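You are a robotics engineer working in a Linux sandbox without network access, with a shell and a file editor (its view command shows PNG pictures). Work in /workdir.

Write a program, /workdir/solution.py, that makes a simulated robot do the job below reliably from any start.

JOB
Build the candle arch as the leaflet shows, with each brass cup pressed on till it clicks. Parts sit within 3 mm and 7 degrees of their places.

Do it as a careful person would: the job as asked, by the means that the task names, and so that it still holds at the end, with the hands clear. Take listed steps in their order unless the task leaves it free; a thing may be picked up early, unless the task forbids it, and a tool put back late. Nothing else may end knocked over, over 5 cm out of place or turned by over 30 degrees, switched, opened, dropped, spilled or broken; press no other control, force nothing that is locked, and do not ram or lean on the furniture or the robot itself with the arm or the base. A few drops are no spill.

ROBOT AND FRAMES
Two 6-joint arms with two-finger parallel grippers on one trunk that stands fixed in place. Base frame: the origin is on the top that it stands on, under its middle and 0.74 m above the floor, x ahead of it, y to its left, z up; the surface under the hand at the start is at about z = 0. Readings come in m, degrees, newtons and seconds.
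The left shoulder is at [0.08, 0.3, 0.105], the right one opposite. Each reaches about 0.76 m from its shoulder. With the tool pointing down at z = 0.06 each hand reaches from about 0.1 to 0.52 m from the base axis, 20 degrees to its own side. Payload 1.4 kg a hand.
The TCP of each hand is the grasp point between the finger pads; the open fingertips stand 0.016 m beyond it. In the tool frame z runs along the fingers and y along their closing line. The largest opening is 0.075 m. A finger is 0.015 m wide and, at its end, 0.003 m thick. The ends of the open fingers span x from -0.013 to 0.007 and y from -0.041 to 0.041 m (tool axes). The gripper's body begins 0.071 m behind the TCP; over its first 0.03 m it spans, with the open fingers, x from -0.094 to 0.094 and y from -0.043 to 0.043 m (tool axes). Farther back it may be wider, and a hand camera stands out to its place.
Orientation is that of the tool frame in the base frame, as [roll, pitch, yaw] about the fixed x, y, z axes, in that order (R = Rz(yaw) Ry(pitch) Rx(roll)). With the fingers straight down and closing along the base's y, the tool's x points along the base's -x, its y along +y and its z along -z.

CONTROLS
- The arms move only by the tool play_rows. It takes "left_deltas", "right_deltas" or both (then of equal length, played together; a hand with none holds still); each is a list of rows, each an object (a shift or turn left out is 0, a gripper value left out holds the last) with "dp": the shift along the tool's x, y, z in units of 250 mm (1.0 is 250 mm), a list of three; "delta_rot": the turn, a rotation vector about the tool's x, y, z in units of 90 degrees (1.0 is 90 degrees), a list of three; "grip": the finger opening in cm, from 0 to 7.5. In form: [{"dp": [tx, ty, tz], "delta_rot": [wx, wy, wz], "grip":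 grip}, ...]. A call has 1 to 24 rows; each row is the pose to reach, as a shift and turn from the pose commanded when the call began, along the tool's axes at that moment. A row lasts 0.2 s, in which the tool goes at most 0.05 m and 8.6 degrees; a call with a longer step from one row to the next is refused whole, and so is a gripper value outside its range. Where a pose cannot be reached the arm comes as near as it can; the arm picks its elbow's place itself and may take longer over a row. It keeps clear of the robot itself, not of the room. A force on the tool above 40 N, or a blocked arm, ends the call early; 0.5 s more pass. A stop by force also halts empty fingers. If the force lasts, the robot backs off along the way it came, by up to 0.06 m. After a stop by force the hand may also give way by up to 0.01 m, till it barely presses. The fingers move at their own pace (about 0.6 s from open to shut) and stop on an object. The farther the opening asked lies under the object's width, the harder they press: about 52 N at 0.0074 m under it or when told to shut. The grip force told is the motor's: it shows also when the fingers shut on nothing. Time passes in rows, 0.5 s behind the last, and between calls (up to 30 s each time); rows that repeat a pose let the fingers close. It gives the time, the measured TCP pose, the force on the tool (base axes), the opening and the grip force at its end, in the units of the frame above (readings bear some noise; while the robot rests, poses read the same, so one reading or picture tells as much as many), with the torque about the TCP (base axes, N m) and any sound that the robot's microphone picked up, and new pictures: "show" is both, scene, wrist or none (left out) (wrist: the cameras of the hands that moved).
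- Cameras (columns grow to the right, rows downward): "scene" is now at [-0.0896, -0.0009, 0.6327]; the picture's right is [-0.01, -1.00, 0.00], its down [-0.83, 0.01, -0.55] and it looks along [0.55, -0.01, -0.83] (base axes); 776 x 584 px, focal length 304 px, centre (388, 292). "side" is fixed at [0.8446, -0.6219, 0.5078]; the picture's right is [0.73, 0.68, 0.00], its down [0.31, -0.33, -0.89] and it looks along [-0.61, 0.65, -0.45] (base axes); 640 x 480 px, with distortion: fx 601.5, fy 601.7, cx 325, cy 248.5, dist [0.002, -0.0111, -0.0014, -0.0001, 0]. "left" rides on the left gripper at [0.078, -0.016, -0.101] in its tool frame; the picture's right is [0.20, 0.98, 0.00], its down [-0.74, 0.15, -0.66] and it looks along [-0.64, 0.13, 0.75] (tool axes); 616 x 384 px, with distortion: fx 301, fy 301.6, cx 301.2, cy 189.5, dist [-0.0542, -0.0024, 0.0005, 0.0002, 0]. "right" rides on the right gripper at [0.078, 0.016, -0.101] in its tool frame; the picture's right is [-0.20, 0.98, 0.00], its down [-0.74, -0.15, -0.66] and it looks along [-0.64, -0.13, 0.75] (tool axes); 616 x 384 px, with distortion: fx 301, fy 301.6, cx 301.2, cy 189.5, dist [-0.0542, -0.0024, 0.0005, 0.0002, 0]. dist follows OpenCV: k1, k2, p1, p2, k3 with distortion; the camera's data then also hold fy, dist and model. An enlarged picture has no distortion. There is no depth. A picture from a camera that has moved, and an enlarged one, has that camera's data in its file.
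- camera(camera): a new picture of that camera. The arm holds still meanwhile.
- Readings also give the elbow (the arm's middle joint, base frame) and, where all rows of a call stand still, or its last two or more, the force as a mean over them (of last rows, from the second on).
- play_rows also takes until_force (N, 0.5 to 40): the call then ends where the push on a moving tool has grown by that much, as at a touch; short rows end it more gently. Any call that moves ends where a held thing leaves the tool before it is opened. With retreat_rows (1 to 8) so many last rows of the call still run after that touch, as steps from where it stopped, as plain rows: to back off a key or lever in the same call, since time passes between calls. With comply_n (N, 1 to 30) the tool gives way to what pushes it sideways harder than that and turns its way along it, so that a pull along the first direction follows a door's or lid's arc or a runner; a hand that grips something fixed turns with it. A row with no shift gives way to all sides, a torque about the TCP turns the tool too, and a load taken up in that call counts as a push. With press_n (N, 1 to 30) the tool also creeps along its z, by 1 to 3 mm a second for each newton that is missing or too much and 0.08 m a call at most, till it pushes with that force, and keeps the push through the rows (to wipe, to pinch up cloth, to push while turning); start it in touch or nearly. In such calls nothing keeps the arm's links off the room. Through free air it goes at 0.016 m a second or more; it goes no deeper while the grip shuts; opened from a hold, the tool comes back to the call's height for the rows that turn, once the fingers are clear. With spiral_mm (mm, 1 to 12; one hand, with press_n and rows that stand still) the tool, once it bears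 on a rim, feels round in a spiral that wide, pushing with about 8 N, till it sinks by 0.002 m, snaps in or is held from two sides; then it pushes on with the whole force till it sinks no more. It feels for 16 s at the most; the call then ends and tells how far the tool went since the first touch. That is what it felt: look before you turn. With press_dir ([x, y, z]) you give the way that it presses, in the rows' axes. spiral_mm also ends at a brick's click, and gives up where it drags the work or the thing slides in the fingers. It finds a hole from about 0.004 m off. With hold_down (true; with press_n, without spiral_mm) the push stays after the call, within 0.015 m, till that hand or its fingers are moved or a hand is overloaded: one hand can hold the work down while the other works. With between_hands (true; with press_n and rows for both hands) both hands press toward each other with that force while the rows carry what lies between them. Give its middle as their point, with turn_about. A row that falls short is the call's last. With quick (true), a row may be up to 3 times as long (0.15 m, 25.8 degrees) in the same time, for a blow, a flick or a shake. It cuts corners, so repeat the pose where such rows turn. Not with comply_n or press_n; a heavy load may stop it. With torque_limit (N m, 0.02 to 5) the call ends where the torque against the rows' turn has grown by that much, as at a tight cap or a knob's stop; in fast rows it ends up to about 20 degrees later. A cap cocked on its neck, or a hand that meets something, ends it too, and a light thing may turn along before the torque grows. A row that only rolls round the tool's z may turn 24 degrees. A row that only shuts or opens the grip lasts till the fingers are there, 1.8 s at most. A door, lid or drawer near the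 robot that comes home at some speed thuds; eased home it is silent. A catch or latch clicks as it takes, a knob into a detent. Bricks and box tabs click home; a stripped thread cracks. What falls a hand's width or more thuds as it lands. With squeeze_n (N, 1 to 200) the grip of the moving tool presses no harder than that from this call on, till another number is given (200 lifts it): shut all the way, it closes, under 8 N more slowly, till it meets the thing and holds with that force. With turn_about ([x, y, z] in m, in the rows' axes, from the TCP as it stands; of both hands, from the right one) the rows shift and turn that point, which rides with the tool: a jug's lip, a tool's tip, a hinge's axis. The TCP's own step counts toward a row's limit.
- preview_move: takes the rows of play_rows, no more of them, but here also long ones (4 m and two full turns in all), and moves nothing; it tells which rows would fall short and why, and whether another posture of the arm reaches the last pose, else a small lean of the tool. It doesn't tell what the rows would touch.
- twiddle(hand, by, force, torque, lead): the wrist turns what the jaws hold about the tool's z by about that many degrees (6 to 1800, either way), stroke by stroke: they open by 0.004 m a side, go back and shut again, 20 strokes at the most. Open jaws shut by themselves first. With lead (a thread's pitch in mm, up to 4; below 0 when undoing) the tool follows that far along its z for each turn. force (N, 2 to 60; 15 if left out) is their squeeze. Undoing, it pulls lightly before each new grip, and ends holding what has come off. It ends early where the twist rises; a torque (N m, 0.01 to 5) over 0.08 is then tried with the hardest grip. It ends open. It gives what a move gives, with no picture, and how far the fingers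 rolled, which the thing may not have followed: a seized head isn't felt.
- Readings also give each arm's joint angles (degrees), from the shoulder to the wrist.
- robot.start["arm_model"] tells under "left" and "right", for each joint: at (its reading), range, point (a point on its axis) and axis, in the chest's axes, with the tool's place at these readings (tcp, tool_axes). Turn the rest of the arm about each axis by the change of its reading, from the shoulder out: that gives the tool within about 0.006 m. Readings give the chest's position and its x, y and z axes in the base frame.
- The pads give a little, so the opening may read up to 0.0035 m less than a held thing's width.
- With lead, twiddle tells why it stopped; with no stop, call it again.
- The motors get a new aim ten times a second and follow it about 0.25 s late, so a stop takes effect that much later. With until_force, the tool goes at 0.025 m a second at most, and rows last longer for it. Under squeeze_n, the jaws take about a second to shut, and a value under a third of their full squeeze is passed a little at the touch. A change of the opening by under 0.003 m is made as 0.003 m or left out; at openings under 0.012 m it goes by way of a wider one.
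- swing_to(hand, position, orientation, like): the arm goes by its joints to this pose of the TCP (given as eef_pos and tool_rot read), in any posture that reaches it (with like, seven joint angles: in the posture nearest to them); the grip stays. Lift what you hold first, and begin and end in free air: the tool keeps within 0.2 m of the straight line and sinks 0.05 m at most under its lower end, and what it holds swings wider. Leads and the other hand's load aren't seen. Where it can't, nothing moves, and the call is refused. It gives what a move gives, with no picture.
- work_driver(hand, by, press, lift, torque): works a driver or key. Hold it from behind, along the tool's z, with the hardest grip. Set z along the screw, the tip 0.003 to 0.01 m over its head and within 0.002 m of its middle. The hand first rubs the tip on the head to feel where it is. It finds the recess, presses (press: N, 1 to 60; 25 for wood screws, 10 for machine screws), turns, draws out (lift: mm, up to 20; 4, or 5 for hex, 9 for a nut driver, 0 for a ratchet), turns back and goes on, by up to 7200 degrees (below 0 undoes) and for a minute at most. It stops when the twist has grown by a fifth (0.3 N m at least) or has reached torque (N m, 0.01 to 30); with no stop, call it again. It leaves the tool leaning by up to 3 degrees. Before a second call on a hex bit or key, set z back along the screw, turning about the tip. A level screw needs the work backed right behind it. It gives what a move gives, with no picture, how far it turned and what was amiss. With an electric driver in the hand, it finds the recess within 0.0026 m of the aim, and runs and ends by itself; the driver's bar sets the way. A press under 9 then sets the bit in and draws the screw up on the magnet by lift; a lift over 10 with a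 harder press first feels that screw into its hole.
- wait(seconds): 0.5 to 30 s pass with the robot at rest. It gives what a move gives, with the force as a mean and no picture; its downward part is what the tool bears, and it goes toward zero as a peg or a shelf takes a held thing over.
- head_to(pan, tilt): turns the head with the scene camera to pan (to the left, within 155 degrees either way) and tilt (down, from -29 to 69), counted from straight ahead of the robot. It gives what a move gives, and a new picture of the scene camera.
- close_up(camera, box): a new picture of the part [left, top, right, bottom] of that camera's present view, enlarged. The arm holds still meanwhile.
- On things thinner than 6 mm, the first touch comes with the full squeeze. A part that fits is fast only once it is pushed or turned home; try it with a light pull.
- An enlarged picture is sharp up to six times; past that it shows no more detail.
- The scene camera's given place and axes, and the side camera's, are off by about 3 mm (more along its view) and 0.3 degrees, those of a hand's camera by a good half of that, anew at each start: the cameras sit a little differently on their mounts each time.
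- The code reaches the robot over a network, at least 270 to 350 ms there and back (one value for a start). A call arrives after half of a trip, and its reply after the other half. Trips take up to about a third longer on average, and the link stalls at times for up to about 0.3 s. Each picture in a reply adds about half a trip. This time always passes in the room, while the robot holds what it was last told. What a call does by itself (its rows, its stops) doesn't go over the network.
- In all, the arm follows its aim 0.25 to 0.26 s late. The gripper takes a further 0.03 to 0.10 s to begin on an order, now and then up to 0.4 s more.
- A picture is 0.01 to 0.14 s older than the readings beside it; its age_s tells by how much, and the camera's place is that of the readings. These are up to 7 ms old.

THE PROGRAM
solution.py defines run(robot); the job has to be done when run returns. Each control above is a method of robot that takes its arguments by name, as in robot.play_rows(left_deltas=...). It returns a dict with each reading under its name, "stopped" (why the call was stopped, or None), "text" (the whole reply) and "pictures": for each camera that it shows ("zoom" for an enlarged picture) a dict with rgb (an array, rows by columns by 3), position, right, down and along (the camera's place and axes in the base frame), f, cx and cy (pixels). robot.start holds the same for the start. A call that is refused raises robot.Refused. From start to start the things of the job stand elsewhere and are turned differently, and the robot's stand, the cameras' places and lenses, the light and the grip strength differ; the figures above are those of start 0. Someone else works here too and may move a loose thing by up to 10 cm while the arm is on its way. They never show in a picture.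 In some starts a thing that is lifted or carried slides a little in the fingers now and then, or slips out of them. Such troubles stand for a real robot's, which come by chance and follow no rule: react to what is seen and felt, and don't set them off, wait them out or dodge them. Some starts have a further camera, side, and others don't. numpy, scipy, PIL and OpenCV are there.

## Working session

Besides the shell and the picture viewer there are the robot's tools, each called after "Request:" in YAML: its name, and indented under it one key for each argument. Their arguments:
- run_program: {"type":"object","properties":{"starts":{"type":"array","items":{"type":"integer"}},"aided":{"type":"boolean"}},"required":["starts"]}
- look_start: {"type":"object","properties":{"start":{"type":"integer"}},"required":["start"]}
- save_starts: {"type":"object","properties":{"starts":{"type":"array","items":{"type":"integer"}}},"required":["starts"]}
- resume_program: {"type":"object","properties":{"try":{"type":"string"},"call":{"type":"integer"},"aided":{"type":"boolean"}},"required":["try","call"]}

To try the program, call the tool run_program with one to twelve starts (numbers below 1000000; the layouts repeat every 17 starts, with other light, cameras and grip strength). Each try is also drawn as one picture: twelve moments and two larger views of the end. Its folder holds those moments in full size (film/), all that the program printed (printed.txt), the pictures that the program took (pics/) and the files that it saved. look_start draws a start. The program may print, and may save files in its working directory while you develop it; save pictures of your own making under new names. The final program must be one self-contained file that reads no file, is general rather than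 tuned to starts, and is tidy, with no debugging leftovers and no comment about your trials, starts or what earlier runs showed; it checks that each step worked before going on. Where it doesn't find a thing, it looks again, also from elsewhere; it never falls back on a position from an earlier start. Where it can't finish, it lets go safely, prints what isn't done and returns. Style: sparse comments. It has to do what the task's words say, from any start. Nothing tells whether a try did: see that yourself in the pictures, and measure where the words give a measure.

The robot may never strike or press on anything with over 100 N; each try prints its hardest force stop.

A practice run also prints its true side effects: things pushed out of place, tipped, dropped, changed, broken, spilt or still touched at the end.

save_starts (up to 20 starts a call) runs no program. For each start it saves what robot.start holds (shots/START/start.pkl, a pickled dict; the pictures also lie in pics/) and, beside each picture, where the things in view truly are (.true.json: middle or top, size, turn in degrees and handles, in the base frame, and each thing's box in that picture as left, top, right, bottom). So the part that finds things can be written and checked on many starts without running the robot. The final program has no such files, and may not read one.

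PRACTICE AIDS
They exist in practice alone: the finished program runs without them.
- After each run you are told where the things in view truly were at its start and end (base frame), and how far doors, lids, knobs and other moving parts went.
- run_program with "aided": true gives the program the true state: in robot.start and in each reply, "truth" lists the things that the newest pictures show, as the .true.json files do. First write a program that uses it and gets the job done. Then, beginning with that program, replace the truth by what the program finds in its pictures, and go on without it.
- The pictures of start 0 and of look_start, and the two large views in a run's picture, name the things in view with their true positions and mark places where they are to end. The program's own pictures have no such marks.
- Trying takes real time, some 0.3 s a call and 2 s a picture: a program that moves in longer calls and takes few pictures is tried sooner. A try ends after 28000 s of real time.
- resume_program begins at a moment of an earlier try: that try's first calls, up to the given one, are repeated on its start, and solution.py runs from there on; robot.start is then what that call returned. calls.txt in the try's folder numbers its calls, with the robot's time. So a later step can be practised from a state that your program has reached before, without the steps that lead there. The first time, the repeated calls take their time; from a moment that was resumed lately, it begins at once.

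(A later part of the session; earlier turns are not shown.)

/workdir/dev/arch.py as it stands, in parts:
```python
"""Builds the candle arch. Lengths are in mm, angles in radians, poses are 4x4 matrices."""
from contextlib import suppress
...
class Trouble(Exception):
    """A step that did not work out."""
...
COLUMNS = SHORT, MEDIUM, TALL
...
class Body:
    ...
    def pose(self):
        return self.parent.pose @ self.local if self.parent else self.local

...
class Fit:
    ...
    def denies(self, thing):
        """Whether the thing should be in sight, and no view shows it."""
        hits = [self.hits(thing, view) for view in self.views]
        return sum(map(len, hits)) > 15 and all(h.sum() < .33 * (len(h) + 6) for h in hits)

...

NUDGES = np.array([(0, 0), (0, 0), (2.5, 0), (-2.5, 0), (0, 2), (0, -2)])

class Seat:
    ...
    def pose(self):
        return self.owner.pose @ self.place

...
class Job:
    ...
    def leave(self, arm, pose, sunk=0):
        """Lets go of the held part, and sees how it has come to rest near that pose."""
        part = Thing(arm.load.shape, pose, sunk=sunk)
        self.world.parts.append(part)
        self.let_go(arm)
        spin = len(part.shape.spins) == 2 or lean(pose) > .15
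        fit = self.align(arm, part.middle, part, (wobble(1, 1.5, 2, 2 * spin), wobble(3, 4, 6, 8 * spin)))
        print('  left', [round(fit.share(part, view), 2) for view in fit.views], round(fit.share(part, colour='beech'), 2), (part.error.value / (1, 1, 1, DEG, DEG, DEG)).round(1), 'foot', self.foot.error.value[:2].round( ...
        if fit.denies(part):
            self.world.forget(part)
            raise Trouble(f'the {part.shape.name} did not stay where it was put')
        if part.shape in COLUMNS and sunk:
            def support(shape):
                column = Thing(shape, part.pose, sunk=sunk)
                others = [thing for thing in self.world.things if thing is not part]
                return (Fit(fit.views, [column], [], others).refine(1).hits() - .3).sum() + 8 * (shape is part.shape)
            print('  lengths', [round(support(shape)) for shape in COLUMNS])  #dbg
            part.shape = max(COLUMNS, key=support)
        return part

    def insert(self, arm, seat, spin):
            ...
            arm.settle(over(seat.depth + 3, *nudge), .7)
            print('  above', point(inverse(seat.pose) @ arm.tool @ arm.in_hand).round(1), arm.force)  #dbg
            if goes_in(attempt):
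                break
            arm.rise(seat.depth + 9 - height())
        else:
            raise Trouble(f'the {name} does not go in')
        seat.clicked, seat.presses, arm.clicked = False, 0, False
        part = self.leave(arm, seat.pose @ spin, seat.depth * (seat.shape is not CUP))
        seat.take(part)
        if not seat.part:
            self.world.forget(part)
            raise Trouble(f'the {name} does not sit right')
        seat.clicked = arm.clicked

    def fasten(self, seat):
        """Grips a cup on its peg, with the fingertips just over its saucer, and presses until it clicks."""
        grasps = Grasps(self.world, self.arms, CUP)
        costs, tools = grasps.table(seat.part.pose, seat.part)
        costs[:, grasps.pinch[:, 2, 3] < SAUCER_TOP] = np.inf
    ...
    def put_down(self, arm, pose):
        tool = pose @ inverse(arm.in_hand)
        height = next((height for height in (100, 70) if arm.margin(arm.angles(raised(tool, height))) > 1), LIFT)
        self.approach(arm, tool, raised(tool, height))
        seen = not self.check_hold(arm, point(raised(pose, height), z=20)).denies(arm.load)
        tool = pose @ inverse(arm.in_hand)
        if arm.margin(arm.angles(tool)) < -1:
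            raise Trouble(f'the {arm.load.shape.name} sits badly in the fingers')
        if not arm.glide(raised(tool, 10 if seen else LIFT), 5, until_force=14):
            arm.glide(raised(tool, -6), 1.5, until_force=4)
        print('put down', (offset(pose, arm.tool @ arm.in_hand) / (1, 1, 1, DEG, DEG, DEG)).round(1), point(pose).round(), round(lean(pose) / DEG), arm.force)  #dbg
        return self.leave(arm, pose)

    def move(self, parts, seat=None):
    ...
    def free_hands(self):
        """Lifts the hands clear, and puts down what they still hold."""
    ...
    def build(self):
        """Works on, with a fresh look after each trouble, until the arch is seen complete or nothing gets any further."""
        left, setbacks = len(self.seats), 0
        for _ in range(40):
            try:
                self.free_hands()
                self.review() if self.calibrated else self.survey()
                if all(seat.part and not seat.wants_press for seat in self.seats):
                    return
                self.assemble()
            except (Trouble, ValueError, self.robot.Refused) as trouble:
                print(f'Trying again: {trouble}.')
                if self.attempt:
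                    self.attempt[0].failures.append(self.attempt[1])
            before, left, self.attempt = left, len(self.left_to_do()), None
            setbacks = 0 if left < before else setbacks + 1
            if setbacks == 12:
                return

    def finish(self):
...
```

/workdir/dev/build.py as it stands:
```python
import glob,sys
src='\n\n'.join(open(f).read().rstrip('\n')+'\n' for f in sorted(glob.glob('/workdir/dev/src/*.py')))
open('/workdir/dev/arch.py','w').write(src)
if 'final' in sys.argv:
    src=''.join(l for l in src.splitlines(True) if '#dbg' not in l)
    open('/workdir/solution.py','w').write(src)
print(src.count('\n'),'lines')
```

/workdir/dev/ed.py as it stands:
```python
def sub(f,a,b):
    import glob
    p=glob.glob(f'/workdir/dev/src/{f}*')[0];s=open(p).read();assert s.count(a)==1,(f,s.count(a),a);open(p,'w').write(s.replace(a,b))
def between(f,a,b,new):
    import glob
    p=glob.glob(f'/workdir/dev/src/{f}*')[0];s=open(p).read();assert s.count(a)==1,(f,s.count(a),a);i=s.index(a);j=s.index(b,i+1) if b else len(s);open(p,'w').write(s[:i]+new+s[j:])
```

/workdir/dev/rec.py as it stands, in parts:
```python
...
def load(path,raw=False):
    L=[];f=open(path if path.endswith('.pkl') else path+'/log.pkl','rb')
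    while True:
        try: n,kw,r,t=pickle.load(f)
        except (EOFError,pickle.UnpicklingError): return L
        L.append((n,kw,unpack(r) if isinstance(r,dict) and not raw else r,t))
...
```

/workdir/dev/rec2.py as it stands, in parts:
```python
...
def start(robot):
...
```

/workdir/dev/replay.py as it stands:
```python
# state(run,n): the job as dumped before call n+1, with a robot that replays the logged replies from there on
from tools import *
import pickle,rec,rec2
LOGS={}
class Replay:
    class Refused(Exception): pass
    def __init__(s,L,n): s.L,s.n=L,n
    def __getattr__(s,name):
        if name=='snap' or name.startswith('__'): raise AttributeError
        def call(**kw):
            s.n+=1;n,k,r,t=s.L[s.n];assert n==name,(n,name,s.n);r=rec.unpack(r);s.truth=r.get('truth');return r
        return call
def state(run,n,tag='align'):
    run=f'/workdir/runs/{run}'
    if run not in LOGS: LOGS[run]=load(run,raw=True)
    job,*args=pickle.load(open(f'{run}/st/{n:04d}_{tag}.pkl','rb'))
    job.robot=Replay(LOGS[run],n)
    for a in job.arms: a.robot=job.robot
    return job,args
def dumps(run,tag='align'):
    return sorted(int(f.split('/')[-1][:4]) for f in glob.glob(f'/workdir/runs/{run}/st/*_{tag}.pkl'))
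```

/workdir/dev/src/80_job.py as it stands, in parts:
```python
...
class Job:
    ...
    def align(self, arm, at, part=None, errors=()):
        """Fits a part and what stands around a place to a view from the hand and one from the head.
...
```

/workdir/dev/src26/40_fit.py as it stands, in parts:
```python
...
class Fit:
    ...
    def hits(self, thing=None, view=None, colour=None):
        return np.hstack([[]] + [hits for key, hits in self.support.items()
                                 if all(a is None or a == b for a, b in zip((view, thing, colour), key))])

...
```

View /workdir/dev/m.png

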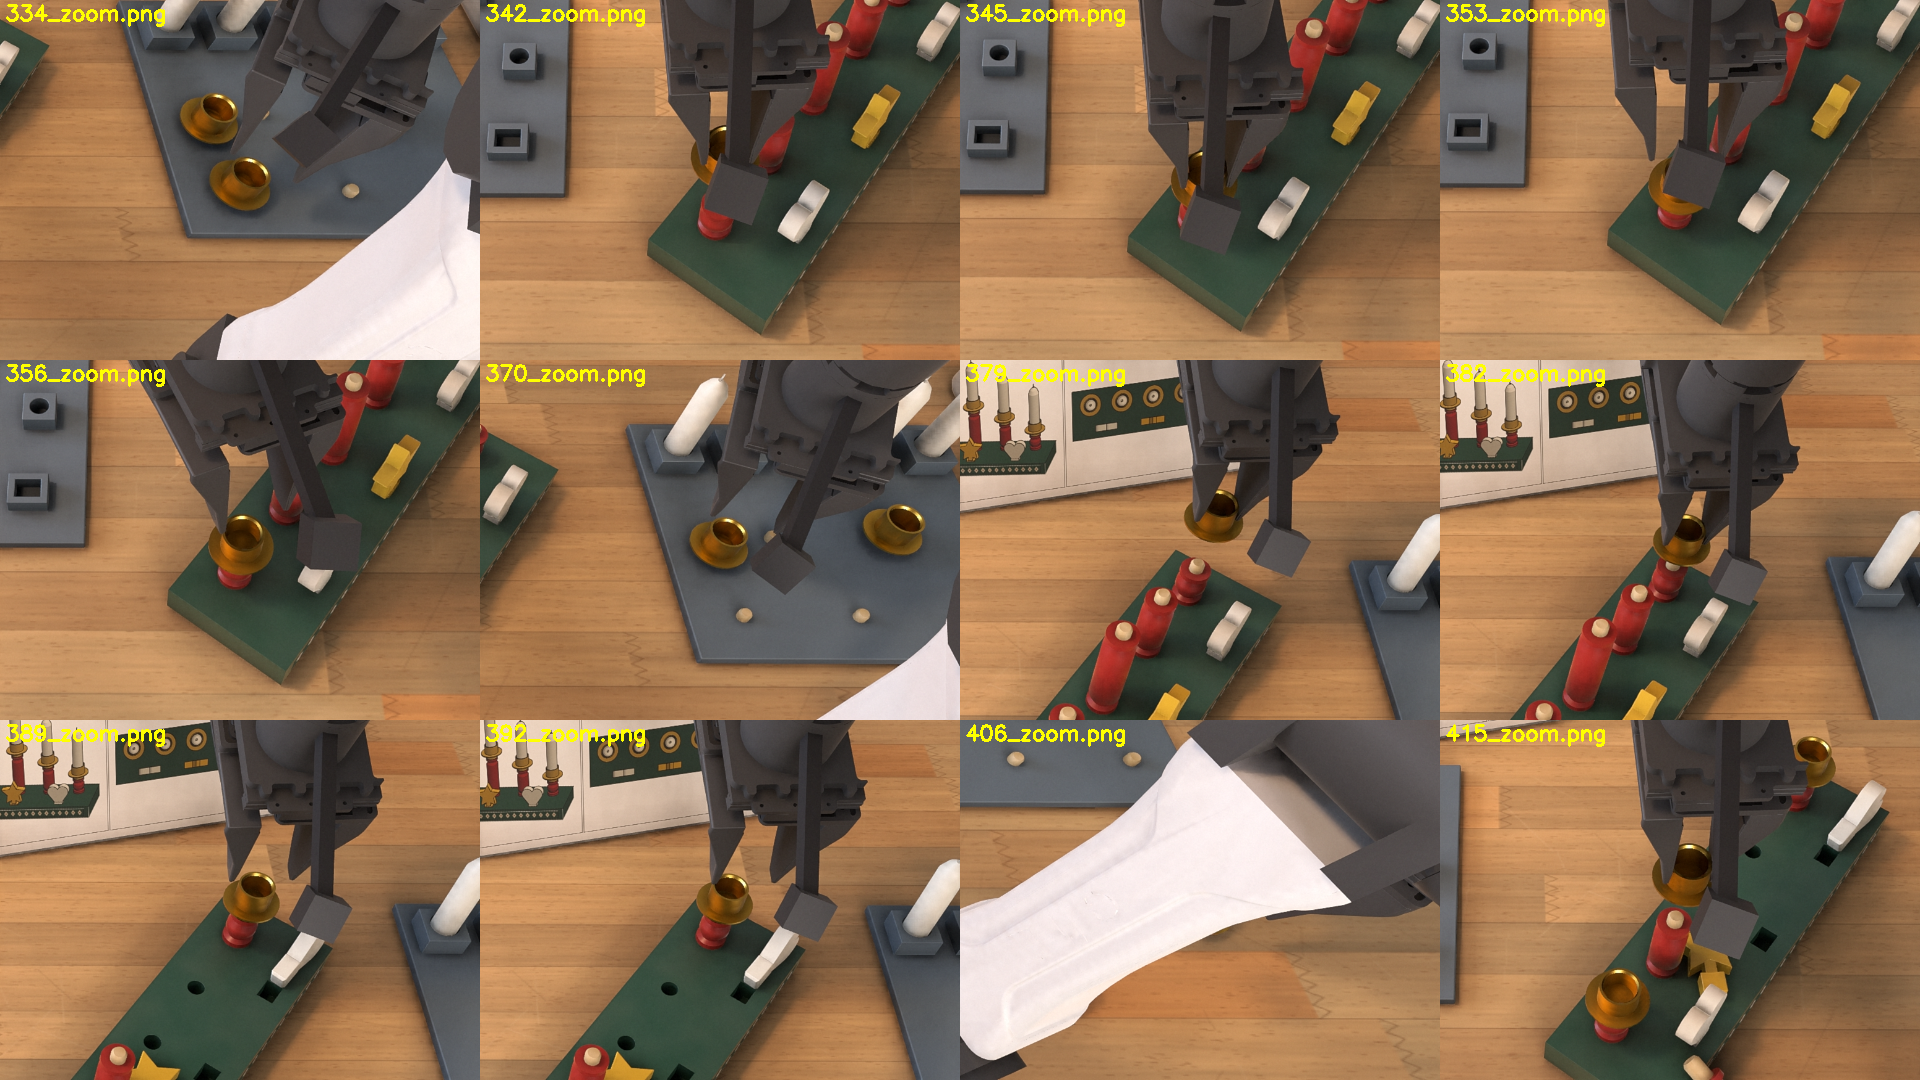

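```bash
cd /workdir && export OMP_NUM_THREADS=1 OPENBLAS_NUM_THREADS=1; for d in runs/03[2-8]_* runs/04[125]_*; do t=$(tail -1 $d/calls.txt | awk '{print int($2)}'); [ "$t" -gt 1350 ] && echo "${d#runs/} $t $(grep -c Trying $d/printed.txt) $(tail -1 $d/printed.txt | cut -c1-32)"; done; cd dev; cat > t_g.py <<'E'
from replay import *
A.print=lambda *a:None
for run in sys.argv[1:]:
    lefts=[int(l.split()[0][1:]) for l in open(f'/workdir/runs/{run}/dbg.txt') if l.split()[1:2]==['left']]
    low=[];t0=time.time()
    for n in lefts:
        m=max(d for d in dumps(run) if d<n);job,args=state(run,m);fit=job.align(*args)
        for s in job.seats[:8]:
            if s.part and sum(len(fit.hits(s.part,v)) for v in fit.views)>15:
                low.append((round(float(max(fit.hits(s.part,v).sum()/(len(fit.hits(s.part,v))+6) for v in fit.views)),2),n,s.shape.name[:6],len(fit.hits(s.part))))
    print(run,len(lefts),len(low),sorted(low)[:7],round(time.time()-t0),flush=True)
    LOGS.clear()
E
timeout 330 python3 t_g.py 041_start277 042_start290 042_start305 041_start286 036_start247 035_start236 036_start221 041_start279 042_start302 036_start227
```

```text
036_start237 1465 9 c628 Not done: placing a short c
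038_start261 2059 9 Not done: placing a candle, plac
038_start262 1583 2 The candle arch is built.
041_start277 1943 16 c905 Not done: placing a short c
041_start278 2325 31 c1102 Not done: placing a cup, p
041_start283 2570 11 c743 Not done: placing a heart, 
042_start291 1941 14 c709 Not done: placing a short c
042_start299 1741 11 c862 The candle arch is built.
042_start302 1519 10 c776 The candle arch is built.
045_start308 6847 33 Not done: placing a short column
041_start277 15 42 [(0.65, 625, 'short ', 28), (0.7, 111, 'star', 114), (0.73, 187, 'star', 140), (0.74, 289, 'medium', 133), (0.74, 312, 'star', 140), (0.74, 389, 'star', 202), (0.77, 88, 'star', 221)] 5
042_start290 18 64 [(0.68, 286, 'short ', 67), (0.72, 182, 'star', 174), (0.72, 706, 'star', 91), (0.73, 286, 'star', 39), (0.75, 313, 'star', 171), (0.75, 581, 'star', 110), (0.76, 581, 'tall c', 46)] 6
042_start305 19 69 [(0.71, 354, 'star', 76), (0.72, 128, 'star', 186), (0.72, 309, 'star', 169), (0.73, 597, 'tall c', 57), (0.74, 493, 'medium', 80), (0.74, 573, 'tall c', 46), (0.75, 530, 'star', 82)] 7
041_start286 19 66 [(0.62, 525, 'short ', 30), (0.64, 547, 'tall c', 29), (0.67, 261, 'heart', 133), (0.7, 611, 'tall c', 49), (0.71, 423, 'short ', 43), (0.72, 309, 'short ', 29), (0.72, 309, 'tall c', 119)] 7
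036_start247 18 69 [(0.69, 259, 'star', 90), (0.72, 115, 'star', 113), (0.72, 419, 'star', 108), (0.73, 378, 'star', 169), (0.74, 92, 'star', 114), (0.74, 207, 'star', 190), (0.75, 541, 'star', 139)] 7
035_start236 18 70 [(0.62, 508, 'tall c', 27), (0.66, 532, 'tall c', 57), (0.68, 485, 'medium', 38), (0.74, 217, 'star', 189), (0.74, 449, 'star', 129), (0.75, 191, 'star', 141), (0.75, 242, 'short ', 134)] 7
036_start221 18 70 [(0.74, 533, 'star', 114), (0.75, 168, 'star', 135), (0.75, 420, 'star', 160), (0.76, 301, 'short ', 59), (0.76, 301, 'star', 115), (0.77, 143, 'star', 219), (0.77, 343, 'short ', 42)] 7
041_start279 18 70 [(0.57, 244, 'medium', 54), (0.6, 244, 'heart', 74), (0.71, 130, 'star', 110), (0.71, 244, 'star', 122), (0.74, 244, 'short ', 74), (0.74, 627, 'star', 164), (0.76, 216, 'short ', 115)] 7
042_start302 20 68 [(0.44, 686, 'short ', 20), (0.56, 686, 'medium', 19), (0.7, 284, 'star', 174), (0.73, 100, 'star', 119), (0.73, 427, 'star', 118), (0.73, 528, 'star', 115), (0.74, 331, 'star', 209)] 7
036_start227 18 70 [(0.67, 382, 'star', 72), (0.7, 575, 'tall c', 19), (0.71, 224, 'star', 66), (0.71, 631, 'star', 105), (0.72, 168, 'star', 151), (0.73, 195, 'star', 154), (0.73, 253, 'star', 198)] 7
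```

```bash
cd /workdir/dev && export OMP_NUM_THREADS=1 OPENBLAS_NUM_THREADS=1; cp -r src src27; python3 - <<'E'
from ed import *
sub('80','''NUDGES = np''','''PATIENCE = 2400
NUDGES = np''')
sub('80','''"""Lets go of the held part, and sees how it has come to rest near that pose."""''','''"""Lets go of the held part, and sees how it has come to rest near that pose. Gives the part and the fit."""''')
sub('80','''            part.shape = max(COLUMNS, key=support)
        return part
''','''            part.shape = max(COLUMNS, key=support)
        return part, fit
''')
sub('80','''        part = self.leave(arm, seat.pose @ spin''','''        part, fit = self.leave(arm, seat.pose @ spin''')
sub('80','''        seat.clicked = arm.clicked

    def fasten''','''        seat.clicked = arm.clicked
        for other in self.seats:
            if other.part and other.owner is self.foot and fit.denies(other.part):
                raise Trouble(f'a {other.shape.name} has left its seat')

    def fasten''')
sub('80','''        return self.leave(arm, pose)
''','''        return self.leave(arm, pose)[0]
''')
sub('80','''        for _ in range(40):
            try:
                self.free_hands()
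''','''        while setbacks < 12 and max(arm.reading['time'] for arm in self.arms) < PATIENCE:
            try:
                self.free_hands()
''')
sub('80','''            setbacks = 0 if left < before else setbacks + 1
            if setbacks == 12:
                return
''','''            setbacks = 0 if left < before else setbacks + 1
''')
sub('10','''Lengths are in mm, angles in radians, poses are 4x4 matrices.''','''Lengths are in mm, angles in radians, times in seconds, poses are 4x4 matrices.''')
E
python3 build.py; python3 t_g.py 036_start237 042_start291; grep -n "def build" -A20 arch.py; python3 -c "
import pickle;s=pickle.load(open('/workdir/shots/0/start.pkl','rb'));print(s['time'])
from tools import *
L=load('/workdir/runs/044_start298',raw=True);print({x[0]:x[2].get('time') for x in L})"
```

```text
1788 lines
036_start237 10 24 [(0.01, 257, 'medium', 201), (0.02, 257, 'short ', 176), (0.03, 257, 'short ', 161), (0.71, 99, 'star', 115), (0.72, 352, 'star', 143), (0.73, 232, 'star', 186), (0.75, 183, 'star', 151)] 4
042_start291 10 16 [(0.75, 349, 'heart', 70), (0.84, 256, 'medium', 177), (0.84, 256, 'short ', 159), (0.88, 204, 'heart', 164), (0.88, 256, 'heart', 134), (0.89, 349, 'medium', 150), (0.9, 110, 'star', 92)] 3
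1752:    def build(self):
1753-        """Works on, with a fresh look after each trouble, until the arch is seen complete or nothing gets any further."""
1754-        left, setbacks = len(self.seats), 0
1755-        while setbacks < 12 and max(arm.reading['time'] for arm in self.arms) < PATIENCE:
1756-            try:
1757-                self.free_hands()
1758-                self.review() if self.calibrated else self.survey()
1759-                if all(seat.part and not seat.wants_press for seat in self.seats):
1760-                    return
1761-                self.assemble()
1762-            except (Trouble, ValueError, self.robot.Refused) as trouble:
1763-                print(f'Trying again: {trouble}.')
1764-                if self.attempt:
1765-                    self.attempt[0].failures.append(self.attempt[1])
1766-            before, left, self.attempt = left, len(self.left_to_do()), None
1767-            setbacks = 0 if left < before else setbacks + 1
1768-
1769-    def finish(self):
1770-        """Leaves both hands empty and out of the way."""
1771-        with suppress(Trouble):
1772-            self.free_hands()
0.0
{'start': 555.4, 'wait': 806.3, 'play_rows': 661.5, 'head_to': 794.0, 'close_up': None, 'camera': None}
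```

```bash
cd /workdir && python3 dev/build.py final && cp solution.py dev/final_v4.py && python3 -c "import solution" && diff dev/final_v3.py solution.py | grep -c '^[<>]'
```

```text
1764 lines
18
```

Request:
run_program:
  starts: [312,313,314,315,316,317]

```text
start 312: the program ran to its end; ended at 990 s after 582 calls; force stops 0; side effects: none; picture: runs/046_start312/film.png
truly, at the start (base frame, m): candle arch foot middle [0.343, -0.173, 0.014], turned -100.0 degrees; short column middle [0.471, 0.296, 0.011], turned -19.0 degrees; medium column middle [0.401, 0.152, 0.047], turned 132.0 degrees; tall column middle [0.343, 0.146, 0.06], turned -93.0 degrees; medium column middle [0.245, 0.227, 0.047], turned 161.0 degrees; short column middle [0.399, 0.227, 0.035], turned 81.0 degrees; wooden heart middle [0.279, 0.229, 0.034], turned -93.0 degrees; wooden star middle [0.275, 0.15, 0.039], turned -93.0 degrees; wooden heart middle [0.27, 0.07, 0.034], turned -93.0 degrees; arch candle middle [0.41, -0.389, 0.052], turned -90.0 degrees; arch candle middle [0.41, -0.437, 0.052], turned -90.0 degrees; arch candle middle [0.41, -0.485, 0.052], turned -90.0 degrees; arch candle middle [0.41, -0.533, 0.052], turned -90.0 degrees; arch candle middle [0.41, -0.581, 0.052], turned -90.0 degrees; brass candle cup middle [0.233, -0.355, 0.014], turned -86.0 degrees; brass candle cup middle [0.246, -0.515, 0.022], turned -100.0 degrees
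truly, at the end (base frame, m): candle arch foot middle [0.343, -0.173, 0.014], turned -101.0 degrees; short column middle [0.338, -0.294, 0.039], turned -159.0 degrees; medium column middle [0.371, -0.117, 0.051], turned 101.0 degrees; tall column middle [0.36, -0.176, 0.064], turned -122.0 degrees; medium column middle [0.349, -0.235, 0.051], turned 112.0 degrees; short column middle [0.382, -0.058, 0.039], turned 47.0 degrees; wooden heart middle [0.3, -0.257, 0.04], turned -101.0 degrees; wooden star middle [0.317, -0.169, 0.045], turned -102.0 degrees; wooden heart middle [0.333, -0.08, 0.04], turned -101.0 degrees; arch candle middle [0.383, -0.058, 0.113], turned -60.0 degrees; arch candle middle [0.338, -0.294, 0.113], turned -79.0 degrees; arch candle middle [0.371, -0.117, 0.138], turned -51.0 degrees; arch candle middle [0.35, -0.235, 0.138], turned -79.0 degrees; arch candle middle [0.36, -0.177, 0.163], turned -52.0 degrees; brass candle cup middle [0.349, -0.235, 0.097], turned -32.0 degrees; brass candle cup middle [0.338, -0.294, 0.072], turned -61.0 degrees
The candle arch is built.

start 313: the program ran to its end; ended at 994 s after 568 calls; force stops 0; side effects: none; picture: runs/046_start313/film.png
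truly, at the start (base frame, m): candle arch foot middle [0.322, 0.143, 0.014], turned -90.0 degrees; short column middle [0.413, 0.509, 0.035], turned 19.0 degrees; medium column middle [0.343, 0.329, 0.047], turned 9.0 degrees; tall column middle [0.34, 0.445, 0.06], turned -90.0 degrees; medium column middle [0.287, 0.604, 0.011], turned -172.0 degrees; short column middle [0.408, 0.449, 0.035], turned -95.0 degrees; wooden heart middle [0.272, 0.525, 0.034], turned -90.0 degrees; wooden star middle [0.272, 0.445, 0.039], turned -90.0 degrees; wooden heart middle [0.272, 0.365, 0.034], turned -90.0 degrees; arch candle middle [0.41, -0.089, 0.052], turned -90.0 degrees; arch candle middle [0.41, -0.137, 0.052], turned -90.0 degrees; arch candle middle [0.41, -0.185, 0.052], turned -90.0 degrees; arch candle middle [0.41, -0.233, 0.052], turned -90.0 degrees; arch candle middle [0.41, -0.281, 0.052], turned -90.0 degrees; brass candle cup middle [0.291, -0.082, 0.022], turned -166.0 degrees; brass candle cup middle [0.268, -0.185, 0.022], turned -90.0 degrees
truly, at the end (base frame, m): candle arch foot middle [0.323, 0.142, 0.014], turned -90.0 degrees; short column middle [0.34, 0.022, 0.039], turned -51.0 degrees; medium column middle [0.34, 0.202, 0.051], turned 6.0 degrees; tall column middle [0.34, 0.142, 0.064], turned -120.0 degrees; medium column middle [0.34, 0.082, 0.051], turned 93.0 degrees; short column middle [0.34, 0.262, 0.039], turned -125.0 degrees; wooden heart middle [0.296, 0.052, 0.04], turned 90.0 degrees; wooden star middle [0.296, 0.142, 0.045], turned -90.0 degrees; wooden heart middle [0.295, 0.232, 0.04], turned -90.0 degrees; arch candle middle [0.34, 0.262, 0.113], turned -40.0 degrees; arch candle middle [0.34, 0.202, 0.138],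 turned -49.0 degrees; arch candle middle [0.34, 0.082, 0.138], turned -63.0 degrees; arch candle middle [0.34, 0.022, 0.113], turned -60.0 degrees; arch candle middle [0.34, 0.142, 0.163], turned 21.0 degrees; brass candle cup middle [0.34, 0.022, 0.072], turned -161.0 degrees; brass candle cup middle [0.34, 0.082, 0.097], turned -37.0 degrees
The candle arch is built.

start 314: the program ran to its end; ended at 1047 s after 583 calls; force stops 0; side effects: none; picture: runs/046_start314/film.png
truly, at the start (base frame, m): candle arch foot middle [0.295, 0.057, 0.014], turned 140.0 degrees; short column middle [0.368, 0.395, 0.035], turned -15.0 degrees; medium column middle [0.389, 0.267, 0.047], turned 50.0 degrees; tall column middle [0.34, 0.345, 0.06], turned -90.0 degrees; medium column middle [0.313, 0.414, 0.047], turned 142.0 degrees; short column middle [0.413, 0.348, 0.035], turned 7.0 degrees; wooden heart middle [0.272, 0.425, 0.034], turned -90.0 degrees; wooden star middle [0.272, 0.345, 0.039], turned -90.0 degrees; wooden heart middle [0.272, 0.265, 0.034], turned -90.0 degrees; arch candle middle [0.41, -0.189, 0.052], turned -90.0 degrees; arch candle middle [0.41, -0.237, 0.052], turned -90.0 degrees; arch candle middle [0.41, -0.285, 0.052], turned -90.0 degrees; arch candle middle [0.41, -0.333, 0.052], turned -90.0 degrees; arch candle middle [0.41, -0.381, 0.052], turned -90.0 degrees; brass candle cup middle [0.257, -0.182, 0.022], turned 144.0 degrees; brass candle cup middle [0.155, -0.297, 0.014], turned 111.0 degrees
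truly, at the end (base frame, m): candle arch foot middle [0.295, 0.057, 0.014], turned 140.0 degrees; short column middle [0.376, -0.033, 0.039], turned -51.0 degrees; medium column middle [0.238, 0.082, 0.051], turned 58.0 degrees; tall column middle [0.284, 0.044, 0.064], turned -110.0 degrees; medium column middle [0.33, 0.005, 0.051], turned 99.0 degrees; short column middle [0.192, 0.121, 0.039], turned 54.0 degrees; wooden heart middle [0.244, 0.135, 0.04], turned 140.0 degrees; wooden star middle [0.312, 0.077, 0.045], turned 140.0 degrees; wooden heart middle [0.381, 0.02, 0.04], turned 140.0 degrees; arch candle middle [0.331, 0.005, 0.138], turned -70.0 degrees; arch candle middle [0.192, 0.121, 0.113], turned -18.0 degrees; arch candle middle [0.377, -0.033, 0.113], turned -70.0 degrees; arch candle middle [0.238, 0.082, 0.138], turned 21.0 degrees; arch candle middle [0.284, 0.044, 0.163], turned 19.0 degrees; brass candle cup middle [0.192, 0.121, 0.072], turned 158.0 degrees; brass candle cup middle [0.33, 0.005, 0.097], turned 88.0 degrees
The candle arch is built.

start 315: the program ran to its end; ended at 976 s after 551 calls; force stops 0; side effects: none; picture: runs/046_start315/film.png
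truly, at the start (base frame, m): candle arch foot middle [0.288, 0.092, 0.014], turned -95.0 degrees; short column middle [0.347, 0.509, 0.035], turned -5.0 degrees; medium column middle [0.261, 0.482, 0.047], turned -47.0 degrees; tall column middle [0.29, 0.395, 0.06], turned -90.0 degrees; medium column middle [0.406, 0.478, 0.039], turned 100.0 degrees; short column middle [0.323, 0.282, 0.035], turned -171.0 degrees; wooden heart middle [0.222, 0.475, 0.034], turned -90.0 degrees; wooden star middle [0.222, 0.395, 0.039], turned -90.0 degrees; wooden heart middle [0.222, 0.315, 0.034], turned -90.0 degrees; arch candle middle [0.36, -0.139, 0.052], turned -90.0 degrees; arch candle middle [0.36, -0.187, 0.052], turned -90.0 degrees; arch candle middle [0.36, -0.235, 0.052], turned -90.0 degrees; arch candle middle [0.36, -0.283, 0.052], turned -90.0 degrees; arch candle middle [0.36, -0.331, 0.052], turned -90.0 degrees; brass candle cup middle [0.233, -0.103, 0.017], turned -19.0 degrees; brass candle cup middle [0.171, -0.216, 0.016], turned -96.0 degrees
truly, at the end (base frame, m): candle arch foot middle [0.288, 0.092, 0.014], turned -95.0 degrees; short column middle [0.295, -0.029, 0.039], turned -64.0 degrees; medium column middle [0.31, 0.15, 0.051], turned -116.0 degrees; tall column middle [0.305, 0.091, 0.064], turned -126.0 degrees; medium column middle [0.3, 0.031, 0.051], turned 43.0 degrees; short column middle [0.316, 0.21, 0.039], turned -169.0 degrees; wooden heart middle [0.253, 0.005, 0.04], turned 85.0 degrees; wooden star middle [0.261, 0.095, 0.045], turned 85.0 degrees; wooden heart middle [0.269, 0.184, 0.04], turned -95.0 degrees; arch candle middle [0.316, 0.21, 0.113], turned -46.0 degrees; arch candle middle [0.31, 0.15, 0.138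], turned -45.0 degrees; arch candle middle [0.305, 0.091, 0.163], turned -56.0 degrees; arch candle middle [0.3, 0.031, 0.138], turned -45.0 degrees; arch candle middle [0.295, -0.029, 0.113], turned -65.0 degrees; brass candle cup middle [0.316, 0.21, 0.072], turned 97.0 degrees; brass candle cup middle [0.3, 0.031, 0.097], turned -167.0 degrees
The candle arch is built.

start 316: the program ran to its end; ended at 1022 s after 596 calls; force stops 0; side effects: none; picture: runs/046_start316/film.png
truly, at the start (base frame, m): candle arch foot middle [0.291, -0.01, 0.014], turned -125.0 degrees; short column middle [0.273, 0.422, 0.027], turned 79.0 degrees; medium column middle [0.405, 0.129, 0.011], turned 65.0 degrees; tall column middle [0.34, 0.295, 0.06], turned -90.0 degrees; medium column middle [0.369, 0.404, 0.047], turned 62.0 degrees; short column middle [0.418, 0.207, 0.035], turned -32.0 degrees; wooden heart middle [0.272, 0.375, 0.034], turned -90.0 degrees; wooden star middle [0.272, 0.295, 0.039], turned -90.0 degrees; wooden heart middle [0.272, 0.215, 0.034], turned -90.0 degrees; arch candle middle [0.41, -0.239, 0.052], turned -90.0 degrees; arch candle middle [0.41, -0.287, 0.052], turned -90.0 degrees; arch candle middle [0.41, -0.335, 0.052], turned -90.0 degrees; arch candle middle [0.41, -0.383, 0.052], turned -90.0 degrees; arch candle middle [0.41, -0.431, 0.052], turned -90.0 degrees; brass candle cup middle [0.227, -0.213, 0.017], turned 138.0 degrees; brass candle cup middle [0.217, -0.335, 0.014], turned 38.0 degrees
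truly, at the end (base frame, m): candle arch foot middle [0.291, -0.011, 0.014], turned -125.0 degrees; short column middle [0.374, 0.078, 0.039], turned 19.0 degrees; medium column middle [0.271, -0.069, 0.051], turned 44.0 degrees; tall column middle [0.306, -0.02, 0.064], turned -114.0 degrees; medium column middle [0.34, 0.029, 0.051], turned 16.0 degrees; short column middle [0.236, -0.118, 0.039], turned -48.0 degrees; wooden heart middle [0.321, 0.078, 0.04], turned -125.0 degrees; wooden star middle [0.269, 0.005, 0.045], turned -125.0 degrees; wooden heart middle [0.218, -0.069, 0.04], turned -125.0 degrees; arch candle middle [0.306, -0.02, 0.163], turned -66.0 degrees; arch candle middle [0.271, -0.069, 0.138], turned -57.0 degrees; arch candle middle [0.341, 0.029, 0.138], turned -44.0 degrees; arch candle middle [0.236, -0.118, 0.113], turned -46.0 degrees; arch candle middle [0.374, 0.078, 0.113], turned -16.0 degrees; brass candle cup middle [0.271, -0.069, 0.097], turned 91.0 degrees; brass candle cup middle [0.236, -0.118, 0.072], turned -41.0 degrees
Trying again: the cup is not where it was.
The candle arch is built.

start 317: the program ran to its end; ended at 936 s after 570 calls; force stops 0; side effects: none; picture: runs/046_start317/film.png
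truly, at the start (base frame, m): candle arch foot middle [0.298, 0.219, 0.014], turned 134.0 degrees; short column middle [0.369, 0.605, 0.035], turned 71.0 degrees; medium column middle [0.384, 0.469, 0.047], turned -3.0 degrees; tall column middle [0.341, 0.541, 0.06], turned -96.0 degrees; medium column middle [0.391, 0.427, 0.047], turned 41.0 degrees; short column middle [0.401, 0.65, 0.035], turned 83.0 degrees; wooden heart middle [0.282, 0.628, 0.034], turned -96.0 degrees; wooden star middle [0.274, 0.548, 0.039], turned -96.0 degrees; wooden heart middle [0.265, 0.469, 0.034], turned -96.0 degrees; arch candle middle [0.4, 0.031, 0.052], turned -86.0 degrees; arch candle middle [0.403, -0.017, 0.052], turned -86.0 degrees; arch candle middle [0.407, -0.065, 0.052], turned -86.0 degrees; arch candle middle [0.411, -0.113, 0.052], turned -86.0 degrees; arch candle middle [0.415, -0.16, 0.052], turned -86.0 degrees; brass candle cup middle [0.259, 0.006, 0.022], turned -86.0 degrees; brass candle cup middle [0.091, -0.076, 0.014], turned 120.0 degrees
truly, at the end (base frame, m): candle arch foot middle [0.298, 0.219, 0.014], turned 134.0 degrees; short column middle [0.37, 0.121, 0.039], turned -37.0 degrees; medium column middle [0.328, 0.164, 0.051], turned -82.0 degrees; tall column middle [0.287, 0.208, 0.064], turned -165.0 degrees; medium column middle [0.245, 0.251, 0.051], turned 34.0 degrees; short column middle [0.203, 0.294, 0.039], turned -123.0 degrees; wooden heart middle [0.255, 0.303, 0.04], turned 134.0 degrees; wooden star middle [0.318, 0.238, 0.045], turned 134.0 degrees; wooden heart middle [0.381, 0.174, 0.04], turned 133.0 degrees; arch candle middle [0.37, 0.121, 0.113], turned -84.0 degrees; arch candle middle [0.203, 0.293, 0.113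], turned -56.0 degrees; arch candle middle [0.328, 0.164, 0.138], turned -45.0 degrees; arch candle middle [0.244, 0.25, 0.138], turned -37.0 degrees; arch candle middle [0.287, 0.208, 0.163], turned -56.0 degrees; brass candle cup middle [0.37, 0.121, 0.072], turned -88.0 degrees; brass candle cup middle [0.328, 0.164, 0.097], turned -163.0 degrees
Trying again: the heart does not sit right.
The candle arch is built.
```

```bash
cd /workdir && cat dev/ends.py && python3 dev/ends.py runs/046_* runs/045_start30[679] runs/045_start31[01]; tail -qn2 runs/046_*/printed.txt
```

```text
# montage of the last hand view + last head view of the arch for runs
import sys,glob,cv2,numpy as np,json
out=[]
for r in sys.argv[1:]:
    zs=sorted(glob.glob(r+'/pics/*_zoom.png'),key=lambda p:int(p.split('/')[-1].split('_')[0]))
    best=None
    for p in zs[-3:]:
        im=cv2.imread(p);b,g,rr=im.astype(int).transpose(2,0,1)
        m=((g>rr+8)&(g>b+2)&(g<120)).astype(np.uint8);m=cv2.morphologyEx(m,cv2.MORPH_OPEN,np.ones((5,5)))
        if best is None or m.sum()>best[0]: best=(m.sum(),im,m)
    _,im,m=best;v,u=np.nonzero(m);cu,cv_=int((np.percentile(u,2)+np.percentile(u,98))/2),int(np.median(v))-45
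    im=cv2.copyMakeBorder(im,250,250,250,250,cv2.BORDER_CONSTANT);c=im[cv_+50:cv_+450,cu+30:cu+470].copy()
    cv2.putText(c,r.split('/')[-1],(4,18),0,.55,(255,255,255),2);out.append(c)
while len(out)%4: out.append(0*out[0])
cv2.imwrite('dev/m.png',np.vstack([np.hstack(out[k:k+4]) for k in range(0,len(out),4)]))
The candle arch is built.
The candle arch is built.
The candle arch is built.
The candle arch is built.
Trying again: the cup is not where it was.
The candle arch is built.
Trying again: the heart does not sit right.
The candle arch is built.
```

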